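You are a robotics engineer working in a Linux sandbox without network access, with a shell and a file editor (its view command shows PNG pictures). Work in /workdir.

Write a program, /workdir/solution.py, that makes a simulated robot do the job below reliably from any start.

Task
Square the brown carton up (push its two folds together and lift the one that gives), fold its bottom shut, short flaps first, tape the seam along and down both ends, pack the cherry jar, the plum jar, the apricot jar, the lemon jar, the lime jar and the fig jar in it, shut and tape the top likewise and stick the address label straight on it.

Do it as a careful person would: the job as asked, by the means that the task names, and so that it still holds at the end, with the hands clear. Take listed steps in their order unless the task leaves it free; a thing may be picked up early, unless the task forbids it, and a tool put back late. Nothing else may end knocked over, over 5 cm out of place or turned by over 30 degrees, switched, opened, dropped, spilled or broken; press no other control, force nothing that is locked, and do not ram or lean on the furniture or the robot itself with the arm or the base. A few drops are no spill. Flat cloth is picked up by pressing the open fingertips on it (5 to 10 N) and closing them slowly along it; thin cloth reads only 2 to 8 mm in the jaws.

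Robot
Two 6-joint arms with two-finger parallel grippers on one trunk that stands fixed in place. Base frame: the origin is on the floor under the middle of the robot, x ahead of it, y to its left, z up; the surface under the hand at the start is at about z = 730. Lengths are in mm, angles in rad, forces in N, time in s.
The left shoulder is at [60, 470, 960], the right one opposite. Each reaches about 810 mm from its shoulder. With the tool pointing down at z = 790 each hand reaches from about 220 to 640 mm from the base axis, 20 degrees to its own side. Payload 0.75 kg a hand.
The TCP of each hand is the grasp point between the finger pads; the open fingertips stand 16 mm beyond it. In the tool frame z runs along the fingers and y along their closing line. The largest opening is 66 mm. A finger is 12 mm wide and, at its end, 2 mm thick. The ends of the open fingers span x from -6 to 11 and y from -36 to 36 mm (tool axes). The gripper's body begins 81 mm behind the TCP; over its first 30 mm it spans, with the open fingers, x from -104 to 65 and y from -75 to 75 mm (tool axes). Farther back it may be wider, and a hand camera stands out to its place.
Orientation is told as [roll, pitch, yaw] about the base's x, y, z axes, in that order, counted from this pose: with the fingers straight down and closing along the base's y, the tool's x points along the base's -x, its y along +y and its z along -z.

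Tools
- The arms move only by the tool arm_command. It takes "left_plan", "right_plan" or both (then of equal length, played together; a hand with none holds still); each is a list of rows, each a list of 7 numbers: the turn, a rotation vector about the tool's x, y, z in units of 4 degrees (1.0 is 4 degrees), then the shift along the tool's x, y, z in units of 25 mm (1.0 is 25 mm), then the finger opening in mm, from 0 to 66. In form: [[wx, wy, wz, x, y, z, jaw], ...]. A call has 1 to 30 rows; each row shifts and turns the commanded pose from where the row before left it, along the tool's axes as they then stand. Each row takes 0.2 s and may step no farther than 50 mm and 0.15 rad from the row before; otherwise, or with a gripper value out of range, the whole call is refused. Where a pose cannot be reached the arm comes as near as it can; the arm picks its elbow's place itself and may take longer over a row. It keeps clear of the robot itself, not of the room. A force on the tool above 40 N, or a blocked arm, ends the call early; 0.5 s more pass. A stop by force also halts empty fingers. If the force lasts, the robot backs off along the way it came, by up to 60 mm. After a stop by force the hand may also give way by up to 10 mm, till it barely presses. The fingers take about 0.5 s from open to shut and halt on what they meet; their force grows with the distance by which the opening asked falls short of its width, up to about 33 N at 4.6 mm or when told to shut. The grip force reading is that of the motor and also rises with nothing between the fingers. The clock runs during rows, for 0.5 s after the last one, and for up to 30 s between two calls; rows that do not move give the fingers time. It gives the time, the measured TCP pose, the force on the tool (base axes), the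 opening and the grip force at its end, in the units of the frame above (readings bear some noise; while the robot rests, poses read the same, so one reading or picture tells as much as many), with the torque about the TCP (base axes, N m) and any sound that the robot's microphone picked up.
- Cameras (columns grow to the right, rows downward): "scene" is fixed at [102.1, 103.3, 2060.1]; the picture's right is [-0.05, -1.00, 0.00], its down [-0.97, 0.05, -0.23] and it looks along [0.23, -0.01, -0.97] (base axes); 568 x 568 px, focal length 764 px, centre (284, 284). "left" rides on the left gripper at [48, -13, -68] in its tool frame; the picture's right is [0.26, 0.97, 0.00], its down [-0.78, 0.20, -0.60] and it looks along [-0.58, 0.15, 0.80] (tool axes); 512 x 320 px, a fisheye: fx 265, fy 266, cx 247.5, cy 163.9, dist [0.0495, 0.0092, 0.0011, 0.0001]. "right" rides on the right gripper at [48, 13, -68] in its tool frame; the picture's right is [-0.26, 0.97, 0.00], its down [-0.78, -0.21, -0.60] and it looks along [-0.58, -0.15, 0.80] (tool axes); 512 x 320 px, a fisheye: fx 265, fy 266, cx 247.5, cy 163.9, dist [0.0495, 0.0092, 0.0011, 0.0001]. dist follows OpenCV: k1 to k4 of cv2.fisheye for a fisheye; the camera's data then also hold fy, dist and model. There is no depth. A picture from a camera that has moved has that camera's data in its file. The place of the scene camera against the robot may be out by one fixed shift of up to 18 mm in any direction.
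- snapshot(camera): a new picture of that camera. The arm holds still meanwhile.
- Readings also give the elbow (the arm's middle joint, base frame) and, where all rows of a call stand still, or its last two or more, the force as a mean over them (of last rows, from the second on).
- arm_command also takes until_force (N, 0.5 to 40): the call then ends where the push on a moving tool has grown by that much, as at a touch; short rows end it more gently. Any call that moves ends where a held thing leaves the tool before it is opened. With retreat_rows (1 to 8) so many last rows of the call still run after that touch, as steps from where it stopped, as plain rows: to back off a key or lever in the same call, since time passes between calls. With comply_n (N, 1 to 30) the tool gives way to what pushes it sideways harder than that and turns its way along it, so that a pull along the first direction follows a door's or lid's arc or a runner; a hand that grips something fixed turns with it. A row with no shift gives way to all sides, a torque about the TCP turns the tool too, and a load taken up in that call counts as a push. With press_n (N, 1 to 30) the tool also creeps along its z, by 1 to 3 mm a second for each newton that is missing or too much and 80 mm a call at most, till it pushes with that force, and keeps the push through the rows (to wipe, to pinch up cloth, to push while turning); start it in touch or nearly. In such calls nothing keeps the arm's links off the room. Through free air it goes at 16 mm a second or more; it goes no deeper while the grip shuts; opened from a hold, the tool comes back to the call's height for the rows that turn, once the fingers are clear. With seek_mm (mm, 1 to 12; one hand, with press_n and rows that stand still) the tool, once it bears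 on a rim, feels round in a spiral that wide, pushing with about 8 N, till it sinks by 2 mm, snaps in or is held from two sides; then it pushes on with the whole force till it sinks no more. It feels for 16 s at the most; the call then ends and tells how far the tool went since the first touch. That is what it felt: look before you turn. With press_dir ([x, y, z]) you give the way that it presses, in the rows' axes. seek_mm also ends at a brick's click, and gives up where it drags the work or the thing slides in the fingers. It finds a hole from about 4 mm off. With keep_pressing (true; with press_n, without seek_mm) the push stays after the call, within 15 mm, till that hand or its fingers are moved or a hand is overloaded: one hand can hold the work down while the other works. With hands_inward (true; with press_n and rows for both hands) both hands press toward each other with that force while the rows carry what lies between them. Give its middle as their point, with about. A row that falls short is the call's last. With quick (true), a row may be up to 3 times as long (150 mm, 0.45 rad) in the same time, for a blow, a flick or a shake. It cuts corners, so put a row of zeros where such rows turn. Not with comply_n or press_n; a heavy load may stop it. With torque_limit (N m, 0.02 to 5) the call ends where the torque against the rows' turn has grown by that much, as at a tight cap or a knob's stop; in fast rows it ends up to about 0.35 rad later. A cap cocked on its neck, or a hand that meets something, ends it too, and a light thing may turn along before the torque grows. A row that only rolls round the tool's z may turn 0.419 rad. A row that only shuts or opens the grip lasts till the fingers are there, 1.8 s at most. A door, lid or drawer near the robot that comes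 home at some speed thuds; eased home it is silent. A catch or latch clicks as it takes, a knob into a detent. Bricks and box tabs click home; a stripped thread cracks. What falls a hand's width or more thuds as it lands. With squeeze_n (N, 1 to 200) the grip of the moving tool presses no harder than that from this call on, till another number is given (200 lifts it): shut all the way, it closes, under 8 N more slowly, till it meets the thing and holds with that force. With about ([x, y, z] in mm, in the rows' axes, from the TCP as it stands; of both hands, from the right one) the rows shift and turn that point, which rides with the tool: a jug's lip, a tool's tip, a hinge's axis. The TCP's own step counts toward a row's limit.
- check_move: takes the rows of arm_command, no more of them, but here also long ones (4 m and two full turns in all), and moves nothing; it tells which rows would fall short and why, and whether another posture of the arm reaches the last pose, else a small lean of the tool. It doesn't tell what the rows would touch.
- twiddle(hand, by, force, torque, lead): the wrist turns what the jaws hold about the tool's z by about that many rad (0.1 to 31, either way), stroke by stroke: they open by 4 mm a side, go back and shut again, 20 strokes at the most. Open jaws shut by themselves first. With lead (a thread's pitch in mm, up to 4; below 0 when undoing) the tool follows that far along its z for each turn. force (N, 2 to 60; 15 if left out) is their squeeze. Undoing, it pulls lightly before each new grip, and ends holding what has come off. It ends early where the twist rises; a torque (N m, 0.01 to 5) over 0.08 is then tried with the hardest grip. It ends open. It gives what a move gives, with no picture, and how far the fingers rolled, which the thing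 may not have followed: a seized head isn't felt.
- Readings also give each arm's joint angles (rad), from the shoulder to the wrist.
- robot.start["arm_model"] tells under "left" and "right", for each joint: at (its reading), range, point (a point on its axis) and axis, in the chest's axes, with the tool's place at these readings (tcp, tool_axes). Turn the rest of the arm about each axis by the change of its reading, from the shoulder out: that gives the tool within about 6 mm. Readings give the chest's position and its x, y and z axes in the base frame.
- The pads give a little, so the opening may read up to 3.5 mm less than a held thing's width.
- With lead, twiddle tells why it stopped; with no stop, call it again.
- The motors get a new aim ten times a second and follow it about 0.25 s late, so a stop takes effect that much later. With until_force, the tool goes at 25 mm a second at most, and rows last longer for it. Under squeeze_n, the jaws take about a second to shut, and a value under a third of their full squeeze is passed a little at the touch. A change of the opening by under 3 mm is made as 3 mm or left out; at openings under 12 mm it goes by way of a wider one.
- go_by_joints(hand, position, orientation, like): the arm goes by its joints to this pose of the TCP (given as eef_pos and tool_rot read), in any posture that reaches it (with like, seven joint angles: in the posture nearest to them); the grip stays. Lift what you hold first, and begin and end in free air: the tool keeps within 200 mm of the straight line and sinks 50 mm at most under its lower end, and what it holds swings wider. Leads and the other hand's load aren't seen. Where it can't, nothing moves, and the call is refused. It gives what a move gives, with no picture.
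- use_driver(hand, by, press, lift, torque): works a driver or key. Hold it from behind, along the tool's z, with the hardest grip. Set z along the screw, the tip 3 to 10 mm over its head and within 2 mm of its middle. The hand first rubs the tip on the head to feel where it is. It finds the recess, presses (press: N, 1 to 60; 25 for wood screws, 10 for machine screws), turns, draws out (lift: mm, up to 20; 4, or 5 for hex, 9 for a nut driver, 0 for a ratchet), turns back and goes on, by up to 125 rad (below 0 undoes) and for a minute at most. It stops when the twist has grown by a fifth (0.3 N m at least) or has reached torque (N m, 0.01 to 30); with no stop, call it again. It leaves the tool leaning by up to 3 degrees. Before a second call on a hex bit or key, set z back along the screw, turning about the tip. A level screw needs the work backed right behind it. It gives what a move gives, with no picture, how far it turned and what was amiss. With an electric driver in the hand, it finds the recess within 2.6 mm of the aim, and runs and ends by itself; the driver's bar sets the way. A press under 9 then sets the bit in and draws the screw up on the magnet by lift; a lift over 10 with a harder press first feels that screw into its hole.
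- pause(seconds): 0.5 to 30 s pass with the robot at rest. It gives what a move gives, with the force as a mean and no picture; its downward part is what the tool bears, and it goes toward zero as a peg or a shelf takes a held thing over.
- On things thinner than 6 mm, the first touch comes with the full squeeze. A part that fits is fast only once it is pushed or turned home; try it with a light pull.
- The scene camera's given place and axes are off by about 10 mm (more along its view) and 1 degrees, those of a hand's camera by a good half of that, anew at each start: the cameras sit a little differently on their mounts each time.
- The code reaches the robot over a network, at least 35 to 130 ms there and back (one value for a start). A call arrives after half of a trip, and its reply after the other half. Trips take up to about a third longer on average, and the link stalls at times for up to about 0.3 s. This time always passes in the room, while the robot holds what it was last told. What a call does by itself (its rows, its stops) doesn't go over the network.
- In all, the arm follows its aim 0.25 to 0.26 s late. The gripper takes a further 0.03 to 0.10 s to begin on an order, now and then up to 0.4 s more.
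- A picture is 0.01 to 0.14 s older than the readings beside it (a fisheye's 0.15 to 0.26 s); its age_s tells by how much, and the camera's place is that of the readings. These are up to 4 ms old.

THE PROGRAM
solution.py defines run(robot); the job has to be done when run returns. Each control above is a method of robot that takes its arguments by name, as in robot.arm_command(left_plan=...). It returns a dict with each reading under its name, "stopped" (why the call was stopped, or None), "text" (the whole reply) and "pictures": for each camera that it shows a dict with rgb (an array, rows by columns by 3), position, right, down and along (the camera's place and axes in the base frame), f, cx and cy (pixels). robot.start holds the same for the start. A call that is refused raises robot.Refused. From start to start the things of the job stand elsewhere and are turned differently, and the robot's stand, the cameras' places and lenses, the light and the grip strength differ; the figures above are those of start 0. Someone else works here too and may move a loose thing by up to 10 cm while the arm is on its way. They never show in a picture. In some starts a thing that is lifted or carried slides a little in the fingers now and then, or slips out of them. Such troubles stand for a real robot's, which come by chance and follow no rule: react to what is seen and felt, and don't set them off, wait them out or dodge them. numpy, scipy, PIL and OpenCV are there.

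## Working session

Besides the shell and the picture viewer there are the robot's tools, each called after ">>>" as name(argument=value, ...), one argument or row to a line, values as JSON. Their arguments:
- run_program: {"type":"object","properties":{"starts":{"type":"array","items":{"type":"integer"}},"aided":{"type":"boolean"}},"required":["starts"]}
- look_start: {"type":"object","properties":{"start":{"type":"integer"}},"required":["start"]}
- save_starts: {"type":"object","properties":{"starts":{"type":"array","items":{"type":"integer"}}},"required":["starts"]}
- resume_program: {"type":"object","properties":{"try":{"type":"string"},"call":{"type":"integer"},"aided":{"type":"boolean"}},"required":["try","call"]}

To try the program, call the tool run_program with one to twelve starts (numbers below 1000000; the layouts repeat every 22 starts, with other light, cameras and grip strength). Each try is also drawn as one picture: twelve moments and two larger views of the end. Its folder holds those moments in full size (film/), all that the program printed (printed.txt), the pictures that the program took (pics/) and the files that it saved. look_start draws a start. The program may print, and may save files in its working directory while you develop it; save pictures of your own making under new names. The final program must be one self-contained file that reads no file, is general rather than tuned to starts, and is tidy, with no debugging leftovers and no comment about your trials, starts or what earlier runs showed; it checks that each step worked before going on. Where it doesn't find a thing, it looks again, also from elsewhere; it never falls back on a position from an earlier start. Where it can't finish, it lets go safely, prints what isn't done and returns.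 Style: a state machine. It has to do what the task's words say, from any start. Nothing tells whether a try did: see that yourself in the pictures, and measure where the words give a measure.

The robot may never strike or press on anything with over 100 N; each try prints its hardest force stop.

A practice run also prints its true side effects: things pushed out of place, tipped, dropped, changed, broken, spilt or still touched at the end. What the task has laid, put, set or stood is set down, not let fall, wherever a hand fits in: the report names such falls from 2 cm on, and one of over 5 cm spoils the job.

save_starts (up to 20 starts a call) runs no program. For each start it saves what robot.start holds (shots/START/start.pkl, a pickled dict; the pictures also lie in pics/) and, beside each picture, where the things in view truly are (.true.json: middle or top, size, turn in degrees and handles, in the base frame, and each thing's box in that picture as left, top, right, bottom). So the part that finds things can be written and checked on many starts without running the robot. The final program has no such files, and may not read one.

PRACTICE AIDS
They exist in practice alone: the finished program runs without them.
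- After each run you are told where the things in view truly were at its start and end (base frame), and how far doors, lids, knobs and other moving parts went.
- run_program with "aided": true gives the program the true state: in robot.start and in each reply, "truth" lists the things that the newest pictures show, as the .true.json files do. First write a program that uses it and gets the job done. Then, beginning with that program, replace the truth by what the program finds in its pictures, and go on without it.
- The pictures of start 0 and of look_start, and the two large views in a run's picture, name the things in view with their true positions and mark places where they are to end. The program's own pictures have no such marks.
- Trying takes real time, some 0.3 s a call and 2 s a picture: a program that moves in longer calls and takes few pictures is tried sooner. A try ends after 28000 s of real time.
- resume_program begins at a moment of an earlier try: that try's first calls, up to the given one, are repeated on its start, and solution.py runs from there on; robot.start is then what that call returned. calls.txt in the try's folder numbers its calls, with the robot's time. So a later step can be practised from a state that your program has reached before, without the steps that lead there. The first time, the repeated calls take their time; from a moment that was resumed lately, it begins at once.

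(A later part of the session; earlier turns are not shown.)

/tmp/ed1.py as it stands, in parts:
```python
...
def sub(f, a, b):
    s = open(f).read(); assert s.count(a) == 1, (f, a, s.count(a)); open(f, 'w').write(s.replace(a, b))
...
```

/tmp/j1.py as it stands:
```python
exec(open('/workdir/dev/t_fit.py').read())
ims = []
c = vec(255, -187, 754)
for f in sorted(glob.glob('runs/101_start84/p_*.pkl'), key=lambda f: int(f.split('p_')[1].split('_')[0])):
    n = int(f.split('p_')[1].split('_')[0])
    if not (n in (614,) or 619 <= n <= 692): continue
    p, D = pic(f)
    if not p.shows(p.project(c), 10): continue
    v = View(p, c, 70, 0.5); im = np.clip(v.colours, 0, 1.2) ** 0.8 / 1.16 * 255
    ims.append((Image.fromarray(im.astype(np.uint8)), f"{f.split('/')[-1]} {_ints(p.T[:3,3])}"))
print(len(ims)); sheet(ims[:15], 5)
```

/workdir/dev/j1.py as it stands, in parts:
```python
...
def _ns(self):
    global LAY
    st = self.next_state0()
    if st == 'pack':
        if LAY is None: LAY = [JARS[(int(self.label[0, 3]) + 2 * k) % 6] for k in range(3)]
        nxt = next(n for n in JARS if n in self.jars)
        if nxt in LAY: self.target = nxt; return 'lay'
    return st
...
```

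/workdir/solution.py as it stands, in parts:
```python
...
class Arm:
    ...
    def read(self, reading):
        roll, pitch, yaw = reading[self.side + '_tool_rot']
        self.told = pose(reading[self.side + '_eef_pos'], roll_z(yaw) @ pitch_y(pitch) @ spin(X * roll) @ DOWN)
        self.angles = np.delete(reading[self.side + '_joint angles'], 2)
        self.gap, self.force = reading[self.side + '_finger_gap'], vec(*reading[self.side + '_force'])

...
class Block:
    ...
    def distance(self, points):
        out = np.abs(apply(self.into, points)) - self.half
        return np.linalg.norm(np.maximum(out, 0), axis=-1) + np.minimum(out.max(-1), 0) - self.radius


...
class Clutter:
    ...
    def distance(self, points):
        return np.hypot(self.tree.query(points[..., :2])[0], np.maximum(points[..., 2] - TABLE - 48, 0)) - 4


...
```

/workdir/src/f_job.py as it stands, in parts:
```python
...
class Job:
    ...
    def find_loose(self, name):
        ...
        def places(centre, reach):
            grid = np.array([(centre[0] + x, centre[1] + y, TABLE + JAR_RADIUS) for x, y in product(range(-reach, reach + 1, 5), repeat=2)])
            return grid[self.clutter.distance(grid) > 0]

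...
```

```bash
cd /workdir && python3 - <<'E'
exec(open('/tmp/ed1.py').read())
sub('/workdir/src/f_job.py', "return grid[self.clutter.distance(grid) > 0]", "return grid[(self.clutter.distance(grid) > 5) & (grid[:, 0] < 695)]")
E
sed -i 's/+ 2 \* k) % 6\] for k in range(3)\]/+ 3 * k + int(self.label[1, 3])) % 6] for k in range(2)]/' dev/j1.py && grep -n "LAY = " dev/j1.py && python3 dev/mk.py troubles=12 dev/j1.py && python3 -m py_compile solution.py
```

```text
20:LAY = None
26:        if LAY is None: LAY = [JARS[(int(self.label[0, 3]) + 3 * k + int(self.label[1, 3])) % 6] for k in range(2)]
```

>>> run_program(
  starts=[131,132,133,134,135,136,137,138,139,140,141,142],
  aided=true,
)

```text
start 131: the program ran to its end; ended at 1733 s after 1133 calls; force stops 4, the hardest at 40 N; side effects: none; picture: runs/104_start131/film.png
truly, at the start (base frame, mm): cherry jar middle [667.0, 265.0, 753.0], turned 72.0 degrees; brown carton inside top [401.0, 392.0, 808.0], turned -74.0 degrees; plum jar middle [319.0, -48.0, 753.0], turned -109.0 degrees; apricot jar middle [450.0, 71.0, 753.0], turned -41.0 degrees; lemon jar middle [429.0, -90.0, 753.0], turned -21.0 degrees; lime jar middle [531.0, 67.0, 753.0], turned -178.0 degrees; fig jar middle [526.0, -95.0, 753.0], turned 76.0 degrees; address label middle [639.0, 68.0, 805.0], turned -109.0 degrees; brown carton left bottom flap middle [354.0, 411.0, 738.0], turned to 0.0 degrees (shut 90.0, open 0.0); brown carton left wall middle [441.0, 435.0, 738.0], turned to 2.0 degrees (shut 90.0, open 0.0); brown carton front bottom flap middle [359.0, 380.0, 732.0], turned to 0.0 degrees (shut 90.0, open 0.0); brown carton left top flap middle [528.0, 459.0, 738.0], turned to 0.0 degrees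 (shut 90.0, open 0.0); brown carton back bottom flap middle [399.0, 236.0, 741.0], turned to 0.0 degrees (shut 90.0, open 0.0); brown carton front top flap middle [539.0, 431.0, 732.0], turned to 0.0 degrees (shut 90.0, open 0.0); brown carton back wall middle [489.0, 261.0, 741.0], turned to 178.0 degrees (shut 90.0, open 0.0); brown carton right bottom flap middle [411.0, 208.0, 734.0], turned to -0.0 degrees (shut 90.0, open 0.0)
truly, at the end (base frame, mm): brown carton middle [312.0, 84.0, 787.0], turned 39.0 degrees; address label middle [415.0, 82.0, 845.0], turned 27.0 degrees; thyme name plate middle [330.0, -360.0, 754.0], turned -90.0 degrees; chives name plate middle [330.0, -285.0, 754.0], turned -90.0 degrees; basil name plate middle [330.0, -435.0, 754.0], turned -90.0 degrees; label rack middle [330.0, -360.0, 738.0], turned -90.0 degrees; dipstick middle [330.0, -525.0, 770.0], turned -90.0 degrees; growing cup middle [345.0, -185.0, 752.0], turned -90.0 degrees; planter trough middle [446.0, -391.0, 761.0], turned -90.0 degrees; dipstick block middle [330.0, -525.0, 744.0], turned -90.0 degrees; brown carton front top flap middle [336.0, 54.0, 843.0], turned to 90.2 degrees (shut 90.0, open 0.0); growing cup middle [434.0, -194.0, 752.0], turned -99.0 degrees; brown carton right top flap middle [413.0, 66.0, 839.0], turned to 90.0 degrees (shut 90.0, open 0.0); brown carton left top flap middle [306.0, -19.0, 839.0], turned to 90.0 degrees (shut 90.0, open 0.0); brown carton left wall middle [276.0, -43.0, 787.0], turned to 89.9 degrees (shut 90.0, open 0.0); brown carton back top flap middle [384.0, -7.0, 843.0], turned to 90.3 degrees (shut 90.0, open 0.0)
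truly, parts that move: brown carton left bottom flap turns from 90 (shut) to 0 (open) degrees: 0 at the start, 0 to 137.7 on the way, 89.7 at the end; brown carton left wall turns from 90 (shut) to 0 (open) degrees: 2 at the start, 2 to 135 on the way, 89.9 at the end; brown carton front bottom flap turns from 90 (shut) to 0 (open) degrees: 0 at the start, -1.7 to 90.3 on the way, 90 at the end; brown carton left top flap turns from 90 (shut) to 0 (open) degrees: 0 at the start, -88.3 to 136.3 on the way, 90 at the end; brown carton back bottom flap turns from 90 (shut) to 0 (open) degrees: 0 at the start, -10.3 to 90.3 on the way, 90 at the end; brown carton front top flap turns from 90 (shut) to 0 (open) degrees: 0 at the start, -84.2 to 90.4 on the way, 90.2 at the end; brown carton back wall turns from 90 (shut) to 0 (open) degrees: 178 at the start, 45 to 178 on the way, 90.1 at the end; brown carton right bottom flap turns from 90 (shut) to 0 (open) degrees: -0 at the start, -1.9 to 136.7 on the way, 89.7 at the end
pack: a move was cut short: stopped in row 6 (right hand): the force on the tool passed its limit at 40 N (the readings are from after the stop); the commanded pose is now the measured one
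pack: a move was cut short: stopped in row 4 (right hand): the force on the tool passed its limit at 40 N (the readings are from after the stop); the commanded pose is now the measured one
return_jar: a move was cut short: stopped in row 4 (right hand): the force on the tool passed its limit at 40 N (the readings are from after the stop); the commanded pose is now the measured one
lay_label: a move was cut short: stopped in row 10 (left hand): the force on the tool passed its limit at 40 N (the readings are from after the stop); the commanded pose is now the measured one
check_label: the label does not lie straight on the carton
check_label: the label does not lie straight on the carton
check_label: the label does not lie straight on the carton
check_label: the label does not lie straight on the carton
Stopped at 'smooth_label'. Not done: stick the label on

start 132: the program ran to its end; ended at 1573 s after 1037 calls; force stops 0; side effects: pc carton is still touched; pc carton left is still touched; picture: runs/104_start132/film.png
truly, at the start (base frame, mm): cherry jar middle [352.0, -91.0, 753.0], turned 42.0 degrees; brown carton inside top [357.0, 255.0, 808.0], turned -90.0 degrees; plum jar middle [296.0, -181.0, 753.0], turned 144.0 degrees; apricot jar middle [512.0, -121.0, 753.0], turned -179.0 degrees; lemon jar middle [577.0, 97.0, 753.0], turned -28.0 degrees; lime jar middle [504.0, -38.0, 753.0], turned -81.0 degrees; fig jar middle [438.0, -191.0, 753.0], turned 176.0 degrees; address label middle [624.0, -114.0, 805.0], turned -76.0 degrees; brown carton back bottom flap middle [312.0, 105.0, 741.0], turned to 0.0 degrees (shut 90.0, open 0.0); brown carton back wall middle [406.0, 105.0, 741.0], turned to 178.0 degrees (shut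 90.0, open 0.0); brown carton right bottom flap middle [316.0, 75.0, 734.0], turned to -0.0 degrees (shut 90.0, open 0.0); brown carton right wall middle [406.0, 75.0, 734.0], turned to 2.0 degrees (shut 90.0, open 0.0); brown carton front bottom flap middle [313.0, 255.0, 732.0], turned to 0.0 degrees (shut 90.0, open 0.0); brown carton back top flap middle [500.0, 104.0, 741.0], turned to 0.0 degrees (shut 90.0, open 0.0); brown carton left bottom flap middle [317.0, 285.0, 738.0], turned to 0.0 degrees (shut 90.0, open 0.0); growing cup middle [295.0, -335.0, 752.0], turned -90.0 degrees
truly, at the end (base frame, mm): brown carton middle [256.0, 171.0, 787.0], turned 40.0 degrees; plum jar middle [319.0, 89.0, 756.0], turned 18.0 degrees; address label middle [624.0, -114.0, 805.0], turned -76.0 degrees; brown carton front top flap middle [274.0, 150.0, 869.0], turned to 47.9 degrees (shut 90.0, open 0.0); brown carton right top flap middle [358.0, 156.0, 841.0], turned to 86.6 degrees (shut 90.0, open 0.0); growing cup middle [293.0, -338.0, 752.0], turned -89.0 degrees; chives name plate middle [280.0, -435.0, 754.0], turned -90.0 degrees; growing cup middle [385.0, -335.0, 752.0], turned -90.0 degrees; brown carton right wall middle [387.0, 180.0, 787.0], turned to 89.8 degrees (shut 90.0, open 0.0); brown carton left top flap middle [252.0, 69.0, 841.0], turned to 86.9 degrees (shut 90.0, open 0.0); thyme name plate middle [280.0, -510.0, 754.0], turned -90.0 degrees; growing cup middle [474.0, -336.0, 752.0], turned -92.0 degrees; label rack middle [280.0, -510.0, 738.0], turned -90.0 degrees; brown carton back top flap middle [375.0, 27.0, 861.0], turned to -61.7 degrees (shut 90.0, open 0.0); red tape gun middle [428.0, 489.0, 759.0], turned 9.0 degrees;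 basil name plate middle [280.0, -585.0, 754.0], turned -90.0 degrees
truly, parts that move: brown carton back bottom flap turns from 90 (shut) to 0 (open) degrees: 0 at the start, -8.8 to 90.4 on the way, 90 at the end; brown carton back wall turns from 90 (shut) to 0 (open) degrees: 178 at the start, 45 to 178 on the way, 90.2 at the end; brown carton right bottom flap turns from 90 (shut) to 0 (open) degrees: -0 at the start, -0 to 137 on the way, 89.7 at the end; brown carton right wall turns from 90 (shut) to 0 (open) degrees: 2 at the start, 2 to 135 on the way, 89.8 at the end; brown carton front bottom flap turns from 90 (shut) to 0 (open) degrees: 0 at the start, -1.8 to 90.4 on the way, 90 at the end; brown carton back top flap turns from 90 (shut) to 0 (open) degrees: 0 at the start, -118.4 to 0.3 on the way, -61.7 at the end; brown carton left bottom flap turns from 90 (shut) to 0 (open) degrees: 0 at the start, -0.3 to 138.1 on the way, 89.7 at the end; brown carton left wall turns from 90 (shut) to 0 (open) degrees: 2 at the start, 2 to 135 on the way, 89.8 at the end
square: the carton does not give
pack: the plum jar is not to be seen
pick_up: a move was cut short: out of reach
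pack: the plum jar is not to be seen
pack: the lime jar is not to be seen
raise_long: the left hand has no way to work at [229. 212. 902.]
raise_long: the left hand has no way to work at [228. 217. 795.]
raise_long: the left hand has no way to work at [229. 218. 795.]
Stopped at 'raise_long'. Not done: tape the top, stick the label on

start 133: the program ran to its end; ended at 1717 s after 1113 calls; force stops 1, the hardest at 40 N; side effects: none; picture: runs/104_start133/film.png
truly, at the start (base frame, mm): cherry jar middle [369.0, -183.0, 753.0], turned -166.0 degrees; brown carton inside top [354.0, 252.0, 808.0], turned -98.0 degrees; plum jar middle [276.0, -180.0, 753.0], turned -146.0 degrees; apricot jar middle [588.0, -264.0, 753.0], turned -96.0 degrees; lemon jar middle [346.0, -39.0, 753.0], turned 119.0 degrees; lime jar middle [628.0, 62.0, 753.0], turned -9.0 degrees; fig jar middle [490.0, -49.0, 753.0], turned -12.0 degrees; address label middle [583.0, -122.0, 805.0], turned -90.0 degrees; brown carton left wall middle [407.0, 275.0, 738.0], turned to 2.0 degrees (shut 90.0, open 0.0); brown carton back wall middle [383.0, 96.0, 741.0], turned to 178.0 degrees (shut 90.0, open 0.0); brown carton left bottom flap middle [318.0, 287.0, 738.0], turned to 0.0 degrees (shut 90.0, open 0.0); brown carton front bottom flap middle [310.0, 258.0, 732.0], turned to 0.0 degrees (shut 90.0, open 0.0); brown carton back bottom flap middle [290.0, 109.0, 741.0], turned to 0.0 degrees (shut 90.0, open 0.0); brown carton right wall middle [379.0, 66.0, 734.0], turned to 2.0 degrees (shut 90.0, open 0.0); brown carton left top flap middle [497.0, 263.0, 738.0], turned to 0.0 degrees (shut 90.0, open 0.0); brown carton front top flap middle [496.0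, 232.0, 732.0], turned to 0.0 degrees (shut 90.0, open 0.0)
truly, at the end (base frame, mm): brown carton middle [316.0, 98.0, 787.0], turned 37.0 degrees; address label middle [384.0, 9.0, 845.0], turned -53.0 degrees; growing cup middle [304.0, -353.0, 752.0], turned -95.0 degrees; chives name plate middle [280.0, -435.0, 754.0], turned -90.0 degrees; growing cup middle [385.0, -335.0, 752.0], turned -90.0 degrees; thyme name plate middle [280.0, -510.0, 754.0], turned -90.0 degrees; brown carton front top flap middle [339.0, 67.0, 843.0], turned to 90.2 degrees (shut 90.0, open 0.0); growing cup middle [476.0, -341.0, 752.0], turned -90.0 degrees; label rack middle [280.0, -510.0, 738.0], turned -90.0 degrees; brown carton right top flap middle [417.0, 78.0, 839.0], turned to 90.0 degrees (shut 90.0, open 0.0); red tape gun middle [420.0, 492.0, 759.0], turned 8.0 degrees; planter trough middle [396.0, -540.0, 761.0], turned -90.0 degrees; basil name plate middle [280.0, -585.0, 754.0], turned -90.0 degrees; brown carton left top flap middle [308.0, -5.0, 839.0], turned to 90.0 degrees (shut 90.0, open 0.0); brown carton right wall middle [448.0, 102.0, 787.0], turned to 89.7 degrees (shut 90.0, open 0.0); brown carton back top flap middle [386.0, 6.0, 843.0], turned to 90.3 degrees (shut 90.0, open 0.0)
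truly, parts that move: brown carton left wall turns from 90 (shut) to 0 (open) degrees: 2 at the start, 2 to 135 on the way, 89.7 at the end; brown carton back wall turns from 90 (shut) to 0 (open) degrees: 178 at the start, 45 to 178 on the way, 90.3 at the end; brown carton left bottom flap turns from 90 (shut) to 0 (open) degrees: 0 at the start, 0 to 138.2 on the way, 89.7 at the end; brown carton front bottom flap turns from 90 (shut) to 0 (open) degrees: 0 at the start, -1.5 to 90.4 on the way, 90 at the end; brown carton back bottom flap turns from 90 (shut) to 0 (open) degrees: 0 at the start, -10.5 to 90.3 on the way, 90 at the end; brown carton right wall turns from 90 (shut) to 0 (open) degrees: 2 at the start, 2 to 135 on the way, 89.7 at the end; brown carton left top flap turns from 90 (shut) to 0 (open) degrees: 0 at the start, -90.7 to 132 on the way, 90 at the end; brown carton front top flap turns from 90 (shut) to 0 (open) degrees: 0 at the start, -85.8 to 90.4 on the way, 90.2 at the end
pack: the cherry jar is not to be seen
pack: the lemon jar is not to be seen
fetch_label: a move was cut short: stopped in row 2 (right hand): the force on the tool passed its limit at 40 N (the readings are from after the stop); the commanded pose is now the measured one
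The carton is packed, taped and labelled.

start 134: the program ran to its end; ended at 1551 s after 1020 calls; force stops 0; side effects: none; picture: runs/104_start134/film.png
truly, at the start (base frame, mm): cherry jar middle [335.0, -103.0, 753.0], turned 49.0 degrees; brown carton inside top [330.0, 270.0, 808.0], turned -90.0 degrees; plum jar middle [287.0, -218.0, 753.0], turned 89.0 degrees; apricot jar middle [558.0, 114.0, 753.0], turned 116.0 degrees; lemon jar middle [389.0, -187.0, 753.0], turned 42.0 degrees; lime jar middle [520.0, -44.0, 753.0], turned -99.0 degrees; fig jar middle [485.0, -200.0, 753.0], turned 46.0 degrees; address label middle [610.0, -110.0, 805.0], turned -90.0 degrees; brown carton back bottom flap middle [286.0, 120.0, 741.0], turned to 0.0 degrees (shut 90.0, open 0.0); brown carton back wall middle [380.0, 120.0, 741.0], turned to 178.0 degrees (shut 90.0, open 0.0); brown carton right bottom flap middle [290.0, 90.0, 734.0], turned to -0.0 degrees (shut 90.0, open 0.0); brown carton right wall middle [380.0, 90.0, 734.0], turned to 2.0 degrees (shut 90.0, open 0.0); brown carton back top flap middle [474.0, 120.0, 741.0], turned to 0.0 degrees (shut 90.0, open 0.0); brown carton front bottom flap middle [286.0, 270.0, 732.0], turned to 0.0 degrees (shut 90.0, open 0.0); brown carton left bottom flap middle [290.0, 300.0, 738.0], turned to 0.0 degrees (shut 90.0, open 0.0); brown carton left wall middle [380.0, 300.0, 738.0], turned to 2.0 degrees (shut 90.0, open 0.0)
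truly, at the end (base frame, mm): brown carton middle [320.0, 88.0, 787.0], turned 43.0 degrees; address label middle [398.0, 6.0, 845.0], turned -48.0 degrees; growing cup middle [295.0, -335.0, 752.0], turned -90.0 degrees; chives name plate middle [280.0, -435.0, 754.0], turned -90.0 degrees; growing cup middle [385.0, -335.0, 752.0], turned -90.0 degrees; thyme name plate middle [280.0, -510.0, 754.0], turned -90.0 degrees; brown carton front top flap middle [346.0, 60.0, 843.0], turned to 90.2 degrees (shut 90.0, open 0.0); label rack middle [280.0, -510.0, 738.0], turned -90.0 degrees; growing cup middle [475.0, -335.0, 752.0], turned -90.0 degrees; brown carton right top flap middle [423.0, 78.0, 839.0], turned to 90.0 degrees (shut 90.0, open 0.0); basil name plate middle [280.0, -585.0, 754.0], turned -90.0 degrees; red tape gun middle [428.0, 493.0, 759.0], turned 9.0 degrees; planter trough middle [396.0, -540.0, 761.0], turned -90.0 degrees; brown carton left top flap middle [322.0, -15.0, 839.0], turned to 90.0 degrees (shut 90.0, open 0.0); brown carton right wall middle [450.0, 104.0, 787.0], turned to 89.7 degrees (shut 90.0, open 0.0); brown carton left wall middle [294.0, -41.0, 787.0], turned to 89.7 degrees (shut 90.0, open 0.0)
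truly, parts that move: brown carton back bottom flap turns from 90 (shut) to 0 (open) degrees: 0 at the start, -9.3 to 90.3 on the way, 90 at the end; brown carton back wall turns from 90 (shut) to 0 (open) degrees: 178 at the start, 45 to 178 on the way, 90.3 at the end; brown carton right bottom flap turns from 90 (shut) to 0 (open) degrees: -0 at the start, -0.1 to 136.1 on the way, 89.7 at the end; brown carton right wall turns from 90 (shut) to 0 (open) degrees: 2 at the start, 2 to 135 on the way, 89.7 at the end; brown carton back top flap turns from 90 (shut) to 0 (open) degrees: 0 at the start, -83.4 to 90.3 on the way, 90.3 at the end; brown carton front bottom flap turns from 90 (shut) to 0 (open) degrees: 0 at the start, -1.5 to 90.4 on the way, 90 at the end; brown carton left bottom flap turns from 90 (shut) to 0 (open) degrees: 0 at the start, 0 to 138.6 on the way, 89.7 at the end; brown carton left wall turns from 90 (shut) to 0 (open) degrees: 2 at the start, 2 to 135 on the way, 89.7 at the end
pack: a move was cut short: stopped in row 6 (right hand): the held thing left the tool; the commanded pose is now the measured one
pack: the lemon jar is not to be seen
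tape: the roller has come off the end wall
The tape has not taken all along the seam.
The carton is packed, taped and labelled.

start 135: the program ran to its end; ended at 858 s after 560 calls; force stops 0; side effects: none; picture: runs/104_start135/film.png
truly, at the start (base frame, mm): cherry jar middle [279.0, 0.0, 753.0], turned -156.0 degrees; brown carton inside top [398.0, 341.0, 808.0], turned -103.0 degrees; plum jar middle [321.0, -181.0, 753.0], turned 152.0 degrees; apricot jar middle [592.0, 182.0, 753.0], turned 25.0 degrees; lemon jar middle [371.0, -8.0, 753.0], turned 23.0 degrees; lime jar middle [478.0, 18.0, 753.0], turned -12.0 degrees; fig jar middle [509.0, -189.0, 753.0], turned 67.0 degrees; address label middle [626.0, -112.0, 805.0], turned -71.0 degrees; brown carton back wall middle [413.0, 184.0, 741.0], turned to 178.0 degrees (shut 90.0, open 0.0); brown carton back bottom flap middle [322.0, 205.0, 741.0], turned to 0.0 degrees (shut 90.0, open 0.0); brown carton right wall middle [406.0, 154.0, 734.0], turned to 2.0 degrees (shut 90.0, open 0.0); brown carton right bottom flap middle [319.0, 174.0, 734.0], turned to -0.0 degrees (shut 90.0, open 0.0); brown carton back top flap middle [505.0, 163.0, 741.0], turned to 0.0 degrees (shut 90.0, open 0.0); brown carton front bottom flap middle [355.0, 351.0, 732.0], turned to 0.0 degrees (shut 90.0, open 0.0); brown carton right top flap middle [494.0, 135.0, 734.0], turned to -0.0 degrees (shut 90.0, open 0.0); brown carton left wall middle [453.0, 359.0, 738.0], turned to 2.0 degrees (shut 90.0, open 0.0)
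truly, at the end (base frame, mm): brown carton middle [288.0, 108.0, 861.0], turned -143.0 degrees; cherry jar middle [250.0, -197.0, 753.0], turned -65.0 degrees; brown carton inside top [334.0, 47.0, 911.0], turned -143.0 degrees; plum jar middle [320.0, -181.0, 753.0], turned 152.0 degrees; apricot jar middle [592.0, 182.0, 753.0], turned 25.0 degrees; lemon jar middle [579.0, -284.0, 753.0], turned -21.0 degrees; lime jar middle [578.0, -211.0, 753.0], turned -15.0 degrees; fig jar middle [509.0, -189.0, 753.0], turned 67.0 degrees; address label middle [626.0, -112.0, 805.0], turned -71.0 degrees; brown carton front bottom flap middle [311.0, 78.0, 917.0], turned to 90.2 degrees (shut 90.0, open 0.0); chives name plate middle [280.0, -385.0, 754.0], turned -90.0 degrees; growing cup middle [295.0, -285.0, 752.0], turned -90.0 degrees; brown carton left bottom flap middle [389.0, 89.0, 913.0], turned to 90.0 degrees (shut 90.0, open 0.0); growing cup middle [385.0, -285.0, 752.0], turned -90.0 degrees; thyme name plate middle [280.0, -460.0, 754.0], turned -90.0 degrees; brown carton left wall middle [419.0, 112.0, 861.0], turned to 89.8 degrees (shut 90.0, open 0.0)
truly, parts that move: brown carton back wall turns from 90 (shut) to 0 (open) degrees: 178 at the start, 45 to 178 on the way, 90.2 at the end; brown carton back bottom flap turns from 90 (shut) to 0 (open) degrees: 0 at the start, -6.3 to 90.3 on the way, 90.3 at the end; brown carton right wall turns from 90 (shut) to 0 (open) degrees: 2 at the start, 2 to 135 on the way, 89.8 at the end; brown carton right bottom flap turns from 90 (shut) to 0 (open) degrees: -0 at the start, -0.8 to 136.3 on the way, 90 at the end; brown carton back top flap turns from 90 (shut) to 0 (open) degrees: 0 at the start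, -1.5 to 0 on the way, -0.6 at the end; brown carton front bottom flap turns from 90 (shut) to 0 (open) degrees: 0 at the start, -1.5 to 90.4 on the way, 90.2 at the end; brown carton right top flap turns from 90 (shut) to 0 (open) degrees: -0 at the start, -0 to 1.8 on the way, 0.8 at the end; brown carton left wall turns from 90 (shut) to 0 (open) degrees: 2 at the start, 2 to 135 on the way, 89.8 at the end
square: the carton does not give
flip: the left hand has no way to work at [247. 139. 933.]
flip: the left hand has no way to work at [248. 138. 933.]
flip: the left hand has no way to work at [247. 137. 933.]
flip: the left hand has no way to work at [246. 138. 933.]
Stopped at 'flip'. Not done: pack the cherry jar, pack the plum jar, pack the apricot jar, pack the lemon jar, pack the lime jar, pack the fig jar, tape the top, stick the label on

start 136: the program ran to its end; ended at 1441 s after 909 calls; force stops 0; side effects: none; picture: runs/104_start136/film.png
truly, at the start (base frame, mm): cherry jar middle [581.0, 57.0, 753.0], turned 38.0 degrees; brown carton inside top [388.0, 233.0, 808.0], turned -102.0 degrees; plum jar middle [317.0, -96.0, 753.0], turned 159.0 degrees; apricot jar middle [421.0, -97.0, 753.0], turned -144.0 degrees; lemon jar middle [261.0, -246.0, 753.0], turned -76.0 degrees; lime jar middle [342.0, -216.0, 753.0], turned -108.0 degrees; fig jar middle [519.0, -154.0, 753.0], turned 15.0 degrees; address label middle [647.0, -99.0, 805.0], turned -96.0 degrees; brown carton back bottom flap middle [313.0, 95.0, 741.0], turned to 0.0 degrees (shut 90.0, open 0.0); brown carton back wall middle [405.0, 76.0, 741.0], turned to 178.0 degrees (shut 90.0, open 0.0); brown carton right bottom flap middle [311.0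, 65.0, 734.0], turned to -0.0 degrees (shut 90.0, open 0.0); brown carton right wall middle [399.0, 46.0, 734.0], turned to 2.0 degrees (shut 90.0, open 0.0); growing cup middle [385.0, -335.0, 752.0], turned -90.0 degrees; brown carton back top flap middle [497.0, 56.0, 741.0], turned to 0.0 degrees (shut 90.0, open 0.0); brown carton front bottom flap middle [344.0, 242.0, 732.0], turned to 0.0 degrees (shut 90.0, open 0.0); brown carton right top flap middle [487.0, 28.0, 734.0], turned to -0.0 degrees (shut 90.0, open 0.0)
truly, at the end (base frame, mm): brown carton middle [311.0, 97.0, 787.0], turned 37.0 degrees; address label middle [374.0, 7.0, 845.0], turned -55.0 degrees; growing cup middle [295.0, -335.0, 752.0], turned -90.0 degrees; chives name plate middle [280.0, -435.0, 754.0], turned -90.0 degrees; growing cup middle [385.0, -335.0, 752.0], turned -90.0 degrees; brown carton front top flap middle [334.0, 66.0, 843.0], turned to 90.2 degrees (shut 90.0, open 0.0); thyme name plate middle [280.0, -510.0, 754.0], turned -90.0 degrees; label rack middle [280.0, -510.0, 738.0], turned -90.0 degrees; brown carton right top flap middle [412.0, 76.0, 839.0], turned to 90.0 degrees (shut 90.0, open 0.0); growing cup middle [475.0, -335.0, 752.0], turned -90.0 degrees; basil name plate middle [280.0, -585.0, 754.0], turned -90.0 degrees; planter trough middle [396.0, -540.0, 761.0], turned -90.0 degrees; brown carton right wall middle [443.0, 99.0, 787.0], turned to 89.7 degrees (shut 90.0, open 0.0); brown carton left top flap middle [302.0, -6.0, 839.0], turned to 90.0 degrees (shut 90.0, open 0.0); brown carton back top flap middle [380.0, 4.0, 843.0], turned to 90.3 degrees (shut 90.0, open 0.0); red tape gun middle [458.0, 508.0, 759.0], turned 9.0 degrees
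truly, parts that move: brown carton back bottom flap turns from 90 (shut) to 0 (open) degrees: 0 at the start, -7.6 to 90.3 on the way, 90 at the end; brown carton back wall turns from 90 (shut) to 0 (open) degrees: 178 at the start, 45 to 178 on the way, 90.3 at the end; brown carton right bottom flap turns from 90 (shut) to 0 (open) degrees: -0 at the start, -0.4 to 135.7 on the way, 89.7 at the end; brown carton right wall turns from 90 (shut) to 0 (open) degrees: 2 at the start, 2 to 135 on the way, 89.7 at the end; brown carton back top flap turns from 90 (shut) to 0 (open) degrees: 0 at the start, -77.5 to 90.3 on the way, 90.3 at the end; brown carton front bottom flap turns from 90 (shut) to 0 (open) degrees: 0 at the start, -1.5 to 90.4 on the way, 90 at the end; brown carton right top flap turns from 90 (shut) to 0 (open) degrees: -0 at the start, -87 to 133.5 on the way, 90 at the end; brown carton left bottom flap turns from 90 (shut) to 0 (open) degrees: 0 at the start, 0 to 138 on the way, 89.7 at the end
return_gun: a move was cut short: stopped in row 16 (left hand): the held thing left the tool; the commanded pose is now the measured one
pack: the cherry jar is not to be seen
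The carton is packed, taped and labelled.

start 137: the program ran to its end; ended at 1713 s after 1067 calls; force stops 0; side effects: none; picture: runs/104_start137/film.png
truly, at the start (base frame, mm): cherry jar middle [510.0, -243.0, 753.0], turned 130.0 degrees; brown carton inside top [364.0, 241.0, 808.0], turned -80.0 degrees; plum jar middle [281.0, -6.0, 753.0], turned 16.0 degrees; apricot jar middle [359.0, -101.0, 753.0], turned -83.0 degrees; lemon jar middle [526.0, -153.0, 753.0], turned -93.0 degrees; lime jar middle [482.0, -50.0, 753.0], turned -115.0 degrees; fig jar middle [296.0, -190.0, 753.0], turned -169.0 degrees; address label middle [622.0, -117.0, 805.0], turned -110.0 degrees; brown carton back bottom flap middle [347.0, 85.0, 741.0], turned to 0.0 degrees (shut 90.0, open 0.0); brown carton back wall middle [439.0, 102.0, 741.0], turned to 178.0 degrees (shut 90.0, open 0.0); brown carton front bottom flap middle [320.0, 233.0, 732.0], turned to 0.0 degrees (shut 90.0, open 0.0); brown carton left bottom flap middle [318.0, 263.0, 738.0], turned to 0.0 degrees (shut 90.0, open 0.0); brown carton left wall middle [407.0, 279.0, 738.0], turned to 2.0 degrees (shut 90.0, open 0.0); brown carton back top flap middle [532.0, 119.0, 741.0], turned to 0.0 degrees (shut 90.0, open 0.0); brown carton front top flap middle [505.0, 267.0, 732.0], turned to 0.0 degrees (shut 90.0, open 0.0); brown carton left top flap middle [495.0, 296.0, 738.0], turned to 0.0 degrees (shut 90.0, open 0.0)
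truly, at the end (base frame, mm): brown carton middle [324.0, 102.0, 787.0], turned 37.0 degrees; address label middle [388.0, 13.0, 845.0], turned -54.0 degrees; growing cup middle [295.0, -335.0, 752.0], turned -90.0 degrees; chives name plate middle [280.0, -435.0, 754.0], turned -90.0 degrees; growing cup middle [385.0, -335.0, 752.0], turned -90.0 degrees; brown carton front top flap middle [347.0, 72.0, 843.0], turned to 90.1 degrees (shut 90.0, open 0.0); thyme name plate middle [280.0, -510.0, 754.0], turned -90.0 degrees; growing cup middle [475.0, -335.0, 752.0], turned -90.0 degrees; brown carton right top flap middle [426.0, 82.0, 839.0], turned to 89.9 degrees (shut 90.0, open 0.0); label rack middle [280.0, -510.0, 738.0], turned -90.0 degrees; planter trough middle [396.0, -540.0, 761.0], turned -90.0 degrees; basil name plate middle [280.0, -585.0, 754.0], turned -90.0 degrees; brown carton right wall middle [456.0, 105.0, 787.0], turned to 89.7 degrees (shut 90.0, open 0.0); brown carton left top flap middle [315.0, 0.0, 839.0], turned to 89.9 degrees (shut 90.0, open 0.0); red tape gun middle [494.0, 463.0, 759.0], turned -12.0 degrees; brown carton back top flap middle [394.0, 10.0, 843.0], turned to 90.2 degrees (shut 90.0, open 0.0)
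truly, parts that move: brown carton back bottom flap turns from 90 (shut) to 0 (open) degrees: 0 at the start, -10.8 to 90.3 on the way, 90 at the end; brown carton back wall turns from 90 (shut) to 0 (open) degrees: 178 at the start, 45 to 178 on the way, 90.3 at the end; brown carton front bottom flap turns from 90 (shut) to 0 (open) degrees: 0 at the start, -1.7 to 90.3 on the way, 90 at the end; brown carton left bottom flap turns from 90 (shut) to 0 (open) degrees: 0 at the start, -0.1 to 137.4 on the way, 89.7 at the end; brown carton left wall turns from 90 (shut) to 0 (open) degrees: 2 at the start, 2 to 135 on the way, 89.7 at the end; brown carton back top flap turns from 90 (shut) to 0 (open) degrees: 0 at the start, -82.9 to 90.3 on the way, 90.2 at the end; brown carton front top flap turns from 90 (shut) to 0 (open) degrees: 0 at the start, -89.2 to 90.4 on the way, 90.1 at the end; brown carton left top flap turns from 90 (shut) to 0 (open) degrees: 0 at the start, -87.9 to 136.3 on the way, 89.9 at the end
pack: the plum jar is not to be seen
pack: the lime jar is not in the hand
fetch_gun: the tape gun has moved
The carton is packed, taped and labelled.

start 138: the program ran to its end; ended at 1652 s after 1073 calls; force stops 0; side effects: none; picture: runs/104_start138/film.png
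truly, at the start (base frame, mm): cherry jar middle [316.0, -30.0, 753.0], turned -52.0 degrees; brown carton inside top [330.0, 270.0, 808.0], turned -90.0 degrees; plum jar middle [555.0, 76.0, 753.0], turned 30.0 degrees; apricot jar middle [405.0, -60.0, 753.0], turned -99.0 degrees; lemon jar middle [480.0, -29.0, 753.0], turned 163.0 degrees; lime jar middle [556.0, 176.0, 753.0], turned -127.0 degrees; fig jar middle [315.0, -118.0, 753.0], turned -168.0 degrees; address label middle [610.0, -110.0, 805.0], turned -90.0 degrees; brown carton left top flap middle [470.0, 300.0, 738.0], turned to 0.0 degrees (shut 90.0, open 0.0); brown carton left wall middle [380.0, 300.0, 738.0], turned to 2.0 degrees (shut 90.0, open 0.0); brown carton front top flap middle [474.0, 270.0, 732.0], turned to 0.0 degrees (shut 90.0, open 0.0); brown carton left bottom flap middle [290.0, 300.0, 738.0], turned to 0.0 degrees (shut 90.0, open 0.0); brown carton front bottom flap middle [286.0, 270.0, 732.0], turned to 0.0 degrees (shut 90.0, open 0.0); red tape gun middle [419.0, 492.0, 759.0], turned 5.0 degrees; brown carton back top flap middle [474.0, 120.0, 741.0], turned to 0.0 degrees (shut 90.0, open 0.0); brown carton back wall middle [380.0, 120.0, 741.0], turned to 178.0 degrees (shut 90.0, open 0.0)
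truly, at the end (base frame, mm): brown carton middle [306.0, 104.0, 787.0], turned 42.0 degrees; address label middle [383.0, 19.0, 845.0], turned -51.0 degrees; growing cup middle [295.0, -335.0, 752.0], turned -90.0 degrees; chives name plate middle [280.0, -435.0, 754.0], turned -90.0 degrees; growing cup middle [385.0, -335.0, 752.0], turned -90.0 degrees; thyme name plate middle [280.0, -510.0, 754.0], turned -90.0 degrees; brown carton front top flap middle [331.0, 76.0, 843.0], turned to 90.1 degrees (shut 90.0, open 0.0); brown carton right top flap middle [409.0, 92.0, 839.0], turned to 90.0 degrees (shut 90.0, open 0.0); label rack middle [280.0, -510.0, 738.0], turned -90.0 degrees; growing cup middle [475.0, -335.0, 752.0], turned -90.0 degrees; basil name plate middle [280.0, -585.0, 754.0], turned -90.0 degrees; planter trough middle [396.0, -540.0, 761.0], turned -90.0 degrees; brown carton right wall middle [437.0, 118.0, 787.0], turned to 89.7 degrees (shut 90.0, open 0.0); red tape gun middle [429.0, 495.0, 759.0], turned 11.0 degrees; brown carton left top flap middle [306.0, 1.0, 839.0], turned to 90.0 degrees (shut 90.0, open 0.0); brown carton back top flap middle [383.0, 18.0, 843.0], turned to 90.3 degrees (shut 90.0, open 0.0)
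truly, parts that move: brown carton left top flap turns from 90 (shut) to 0 (open) degrees: 0 at the start, -87.3 to 132.2 on the way, 90 at the end; brown carton left wall turns from 90 (shut) to 0 (open) degrees: 2 at the start, 2 to 135 on the way, 89.7 at the end; brown carton front top flap turns from 90 (shut) to 0 (open) degrees: 0 at the start, -85.5 to 90.4 on the way, 90.1 at the end; brown carton left bottom flap turns from 90 (shut) to 0 (open) degrees: 0 at the start, 0 to 138.4 on the way, 89.7 at the end; brown carton front bottom flap turns from 90 (shut) to 0 (open) degrees: 0 at the start, -1.5 to 90.4 on the way, 90 at the end; brown carton back top flap turns from 90 (shut) to 0 (open) degrees: 0 at the start, -83.8 to 90.3 on the way, 90.3 at the end; brown carton back wall turns from 90 (shut) to 0 (open) degrees: 178 at the start, 45 to 178 on the way, 90.3 at the end; brown carton right wall turns from 90 (shut) to 0 (open) degrees: 2 at the start, 2 to 135 on the way, 89.7 at the end
pack: the plum jar is not to be seen
pack: the lime jar is not to be seen
The carton is packed, taped and labelled.

start 139: the program ran to its end; ended at 1646 s after 1048 calls; force stops 0; side effects: none; picture: runs/104_start139/film.png
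truly, at the start (base frame, mm): cherry jar middle [342.0, -253.0, 753.0], turned 133.0 degrees; brown carton inside top [338.0, 264.0, 808.0], turned -115.0 degrees; plum jar middle [524.0, -87.0, 753.0], turned -131.0 degrees; apricot jar middle [569.0, 183.0, 753.0], turned 28.0 degrees; lemon jar middle [442.0, -199.0, 753.0], turned -32.0 degrees; lime jar middle [577.0, -4.0, 753.0], turned 88.0 degrees; fig jar middle [388.0, -88.0, 753.0], turned 173.0 degrees; address label middle [629.0, -173.0, 805.0], turned -81.0 degrees; brown carton back wall middle [320.0, 107.0, 741.0], turned to 178.0 degrees (shut 90.0, open 0.0); brown carton right wall middle [307.0, 80.0, 734.0], turned to 2.0 degrees (shut 90.0, open 0.0); brown carton back top flap middle [405.0, 67.0, 741.0], turned to 0.0 degrees (shut 90.0, open 0.0); brown carton back bottom flap middle [235.0, 147.0, 741.0], turned to 0.0 degrees (shut 90.0, open 0.0); brown carton right top flap middle [389.0, 42.0, 734.0], turned to -0.0 degrees (shut 90.0, open 0.0); brown carton right bottom flap middle [225.0, 118.0, 734.0], turned to -0.0 degrees (shut 90.0, open 0.0); brown carton left wall middle [396.0, 270.0, 738.0], turned to 2.0 degrees (shut 90.0, open 0.0); brown carton front top flap middle [468.0, 203.0, 732.0], turned to 0.0 degrees (shut 90.0, open 0.0)
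truly, at the end (base frame, mm): brown carton middle [320.0, 92.0, 787.0], turned 38.0 degrees; address label middle [385.0, 4.0, 845.0], turned -52.0 degrees; growing cup middle [295.0, -335.0, 752.0], turned -90.0 degrees; chives name plate middle [280.0, -435.0, 754.0], turned -90.0 degrees; growing cup middle [386.0, -337.0, 752.0], turned -90.0 degrees; thyme name plate middle [280.0, -510.0, 754.0], turned -90.0 degrees; brown carton front top flap middle [344.0, 62.0, 843.0], turned to 90.1 degrees (shut 90.0, open 0.0); growing cup middle [475.0, -335.0, 752.0], turned -90.0 degrees; label rack middle [280.0, -510.0, 738.0], turned -90.0 degrees; brown carton right top flap middle [422.0, 75.0, 839.0], turned to 90.0 degrees (shut 90.0, open 0.0); basil name plate middle [280.0, -585.0, 754.0], turned -90.0 degrees; planter trough middle [396.0, -540.0, 761.0], turned -90.0 degrees; brown carton left top flap middle [314.0, -11.0, 839.0], turned to 90.0 degrees (shut 90.0, open 0.0); red tape gun middle [467.0, 484.0, 759.0], turned -7.0 degrees; brown carton right wall middle [452.0, 98.0, 787.0], turned to 89.8 degrees (shut 90.0, open 0.0); brown carton left wall middle [284.0, -34.0, 787.0], turned to 89.8 degrees (shut 90.0, open 0.0)
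truly, parts that move: brown carton back wall turns from 90 (shut) to 0 (open) degrees: 178 at the start, 45 to 178 on the way, 90.2 at the end; brown carton right wall turns from 90 (shut) to 0 (open) degrees: 2 at the start, 2 to 135 on the way, 89.8 at the end; brown carton back top flap turns from 90 (shut) to 0 (open) degrees: 0 at the start, -82.5 to 90.3 on the way, 90.3 at the end; brown carton back bottom flap turns from 90 (shut) to 0 (open) degrees: 0 at the start, -9.5 to 90.4 on the way, 90 at the end; brown carton right top flap turns from 90 (shut) to 0 (open) degrees: -0 at the start, -86 to 136.3 on the way, 90 at the end; brown carton right bottom flap turns from 90 (shut) to 0 (open) degrees: -0 at the start, -0 to 136.6 on the way, 89.7 at the end; brown carton left wall turns from 90 (shut) to 0 (open) degrees: 2 at the start, 2 to 135 on the way, 89.8 at the end; brown carton front top flap turns from 90 (shut) to 0 (open) degrees: 0 at the start, -85 to 90.3 on the way, 90.1 at the end
fetch_gun: a move was cut short: stopped in row 7 (left hand): the held thing left the tool; the commanded pose is now the measured one
fetch_gun: the tape gun has moved
fetch_gun: the tape gun has moved
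fetch_gun: the tape gun has moved
pack: the lemon jar is not in the hand
The carton is packed, taped and labelled.

start 140: the program ran to its end; ended at 1675 s after 1106 calls; force stops 0; side effects: none; picture: runs/104_start140/film.png
truly, at the start (base frame, mm): cherry jar middle [576.0, 150.0, 753.0], turned 94.0 degrees; brown carton inside top [346.0, 296.0, 808.0], turned -106.0 degrees; plum jar middle [519.0, -121.0, 753.0], turned -11.0 degrees; apricot jar middle [414.0, -29.0, 753.0], turned -72.0 degrees; lemon jar middle [411.0, -123.0, 753.0], turned -104.0 degrees; lime jar middle [584.0, 13.0, 753.0], turned 28.0 degrees; fig jar middle [395.0, -215.0, 753.0], turned -159.0 degrees; address label middle [602.0, -122.0, 805.0], turned -88.0 degrees; brown carton right top flap middle [431.0, 84.0, 734.0], turned to -0.0 degrees (shut 90.0, open 0.0); label feeder middle [628.0, -121.0, 767.0], turned -88.0 degrees; brown carton back top flap middle [443.0, 112.0, 741.0], turned to 0.0 degrees (shut 90.0, open 0.0); growing cup middle [385.0, -335.0, 752.0], turned -90.0 degrees; brown carton right wall middle [344.0, 109.0, 734.0], turned to 2.0 degrees (shut 90.0, open 0.0); growing cup middle [475.0, -335.0, 752.0], turned -90.0 degrees; brown carton back bottom flap middle [262.0, 164.0, 741.0], turned to 0.0 degrees (shut 90.0, open 0.0); brown carton back wall middle [352.0, 138.0, 741.0], turned to 178.0 degrees (shut 90.0, open 0.0)
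truly, at the end (base frame, mm): brown carton middle [323.0, 92.0, 787.0], turned 35.0 degrees; address label middle [395.0, -2.0, 845.0], turned -56.0 degrees; growing cup middle [295.0, -335.0, 752.0], turned -90.0 degrees; chives name plate middle [280.0, -435.0, 754.0], turned -90.0 degrees; growing cup middle [385.0, -335.0, 752.0], turned -90.0 degrees; thyme name plate middle [280.0, -510.0, 754.0], turned -90.0 degrees; brown carton front top flap middle [345.0, 61.0, 843.0], turned to 90.2 degrees (shut 90.0, open 0.0); growing cup middle [473.0, -354.0, 752.0], turned -97.0 degrees; label rack middle [280.0, -510.0, 738.0], turned -90.0 degrees; brown carton right top flap middle [424.0, 70.0, 839.0], turned to 90.0 degrees (shut 90.0, open 0.0); planter trough middle [396.0, -540.0, 761.0], turned -90.0 degrees; basil name plate middle [280.0, -585.0, 754.0], turned -90.0 degrees; red tape gun middle [457.0, 484.0, 759.0], turned 6.0 degrees; brown carton left top flap middle [312.0, -9.0, 839.0], turned to 90.0 degrees (shut 90.0, open 0.0); brown carton right wall middle [455.0, 92.0, 787.0], turned to 89.2 degrees (shut 90.0, open 0.0); brown carton left wall middle [281.0, -32.0, 787.0], turned to 89.2 degrees (shut 90.0, open 0.0)
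truly, parts that move: brown carton right top flap turns from 90 (shut) to 0 (open) degrees: -0 at the start, -85.9 to 127.3 on the way, 90 at the end; brown carton back top flap turns from 90 (shut) to 0 (open) degrees: 0 at the start, -85 to 90.3 on the way, 90.3 at the end; brown carton right wall turns from 90 (shut) to 0 (open) degrees: 2 at the start, 2 to 135 on the way, 89.2 at the end; brown carton back bottom flap turns from 90 (shut) to 0 (open) degrees: 0 at the start, -10.7 to 90.3 on the way, 90 at the end; brown carton back wall turns from 90 (shut) to 0 (open) degrees: 178 at the start, 45 to 178 on the way, 90.8 at the end; brown carton left bottom flap turns from 90 (shut) to 0 (open) degrees: 0 at the start, -0.3 to 138.4 on the way, 89.7 at the end; brown carton front bottom flap turns from 90 (shut) to 0 (open) degrees: 0 at the start, -3 to 90.4 on the way, 90 at the end; brown carton left wall turns from 90 (shut) to 0 (open) degrees: 2 at the start, 2 to 135 on the way, 89.2 at the end
square: the carton does not give
pack: the apricot jar is not to be seen
pack: the fig jar is not to be seen
The carton is packed, taped and labelled.

start 141: the program ran to its end; ended at 1537 s after 967 calls; force stops 0; side effects: none; picture: runs/104_start141/film.png
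truly, at the start (base frame, mm): cherry jar middle [307.0, -33.0, 753.0], turned -11.0 degrees; brown carton inside top [269.0, 248.0, 808.0], turned -92.0 degrees; plum jar middle [582.0, 7.0, 753.0], turned 52.0 degrees; apricot jar middle [467.0, -52.0, 753.0], turned -68.0 degrees; lemon jar middle [431.0, -196.0, 753.0], turned 116.0 degrees; lime jar middle [571.0, 174.0, 753.0], turned -161.0 degrees; fig jar middle [326.0, -169.0, 753.0], turned -70.0 degrees; address label middle [549.0, -195.0, 805.0], turned -78.0 degrees; brown carton front top flap middle [412.0, 243.0, 732.0], turned to 0.0 degrees (shut 90.0, open 0.0); brown carton left top flap middle [409.0, 273.0, 738.0], turned to 0.0 degrees (shut 90.0, open 0.0); brown carton back top flap middle [407.0, 93.0, 741.0], turned to 0.0 degrees (shut 90.0, open 0.0); brown carton back wall middle [313.0, 96.0, 741.0], turned to 178.0 degrees (shut 90.0, open 0.0); brown carton left wall middle [319.0, 276.0, 738.0], turned to 2.0 degrees (shut 90.0, open 0.0); brown carton right wall middle [312.0, 66.0, 734.0], turned to 2.0 degrees (shut 90.0, open 0.0); brown carton left bottom flap middle [229.0, 279.0, 738.0], turned to 0.0 degrees (shut 90.0, open 0.0); brown carton front bottom flap middle [224.0, 249.0, 732.0], turned to 0.0 degrees (shut 90.0, open 0.0)
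truly, at the end (base frame, mm): brown carton middle [318.0, 95.0, 787.0], turned 42.0 degrees; address label middle [391.0, 9.0, 845.0], turned -48.0 degrees; growing cup middle [295.0, -335.0, 752.0], turned -90.0 degrees; chives name plate middle [280.0, -435.0, 754.0], turned -90.0 degrees; growing cup middle [384.0, -335.0, 752.0], turned -86.0 degrees; thyme name plate middle [280.0, -510.0, 754.0], turned -90.0 degrees; brown carton front top flap middle [343.0, 67.0, 843.0], turned to 90.2 degrees (shut 90.0, open 0.0); growing cup middle [475.0, -335.0, 752.0], turned -90.0 degrees; label rack middle [280.0, -510.0, 738.0], turned -90.0 degrees; brown carton right top flap middle [421.0, 84.0, 839.0], turned to 89.9 degrees (shut 90.0, open 0.0); basil name plate middle [280.0, -585.0, 754.0], turned -90.0 degrees; planter trough middle [396.0, -540.0, 761.0], turned -90.0 degrees; brown carton right wall middle [449.0, 110.0, 787.0], turned to 89.7 degrees (shut 90.0, open 0.0); brown carton left top flap middle [319.0, -8.0, 839.0], turned to 89.9 degrees (shut 90.0, open 0.0); brown carton left wall middle [291.0, -34.0, 787.0], turned to 89.7 degrees (shut 90.0, open 0.0); brown carton back top flap middle [396.0, 10.0, 843.0], turned to 90.2 degrees (shut 90.0, open 0.0)
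truly, parts that move: brown carton front top flap turns from 90 (shut) to 0 (open) degrees: 0 at the start, -87 to 90.3 on the way, 90.2 at the end; brown carton left top flap turns from 90 (shut) to 0 (open) degrees: 0 at the start, -87.1 to 136.3 on the way, 89.9 at the end; brown carton back top flap turns from 90 (shut) to 0 (open) degrees: 0 at the start, -85.8 to 90.3 on the way, 90.2 at the end; brown carton back wall turns from 90 (shut) to 0 (open) degrees: 178 at the start, 45 to 178 on the way, 90.3 at the end; brown carton left wall turns from 90 (shut) to 0 (open) degrees: 2 at the start, 2 to 135 on the way, 89.7 at the end; brown carton right wall turns from 90 (shut) to 0 (open) degrees: 2 at the start, 2 to 135 on the way, 89.7 at the end; brown carton left bottom flap turns from 90 (shut) to 0 (open) degrees: 0 at the start, 0 to 137.2 on the way, 89.7 at the end; brown carton front bottom flap turns from 90 (shut) to 0 (open) degrees: 0 at the start, -1.6 to 90.4 on the way, 90 at the end
pack: the plum jar is not to be seen
pack: the lime jar is not to be seen
The carton is packed, taped and labelled.

start 142: the program ran to its end; ended at 1613 s after 1052 calls; force stops 0; side effects: none; picture: runs/104_start142/film.png
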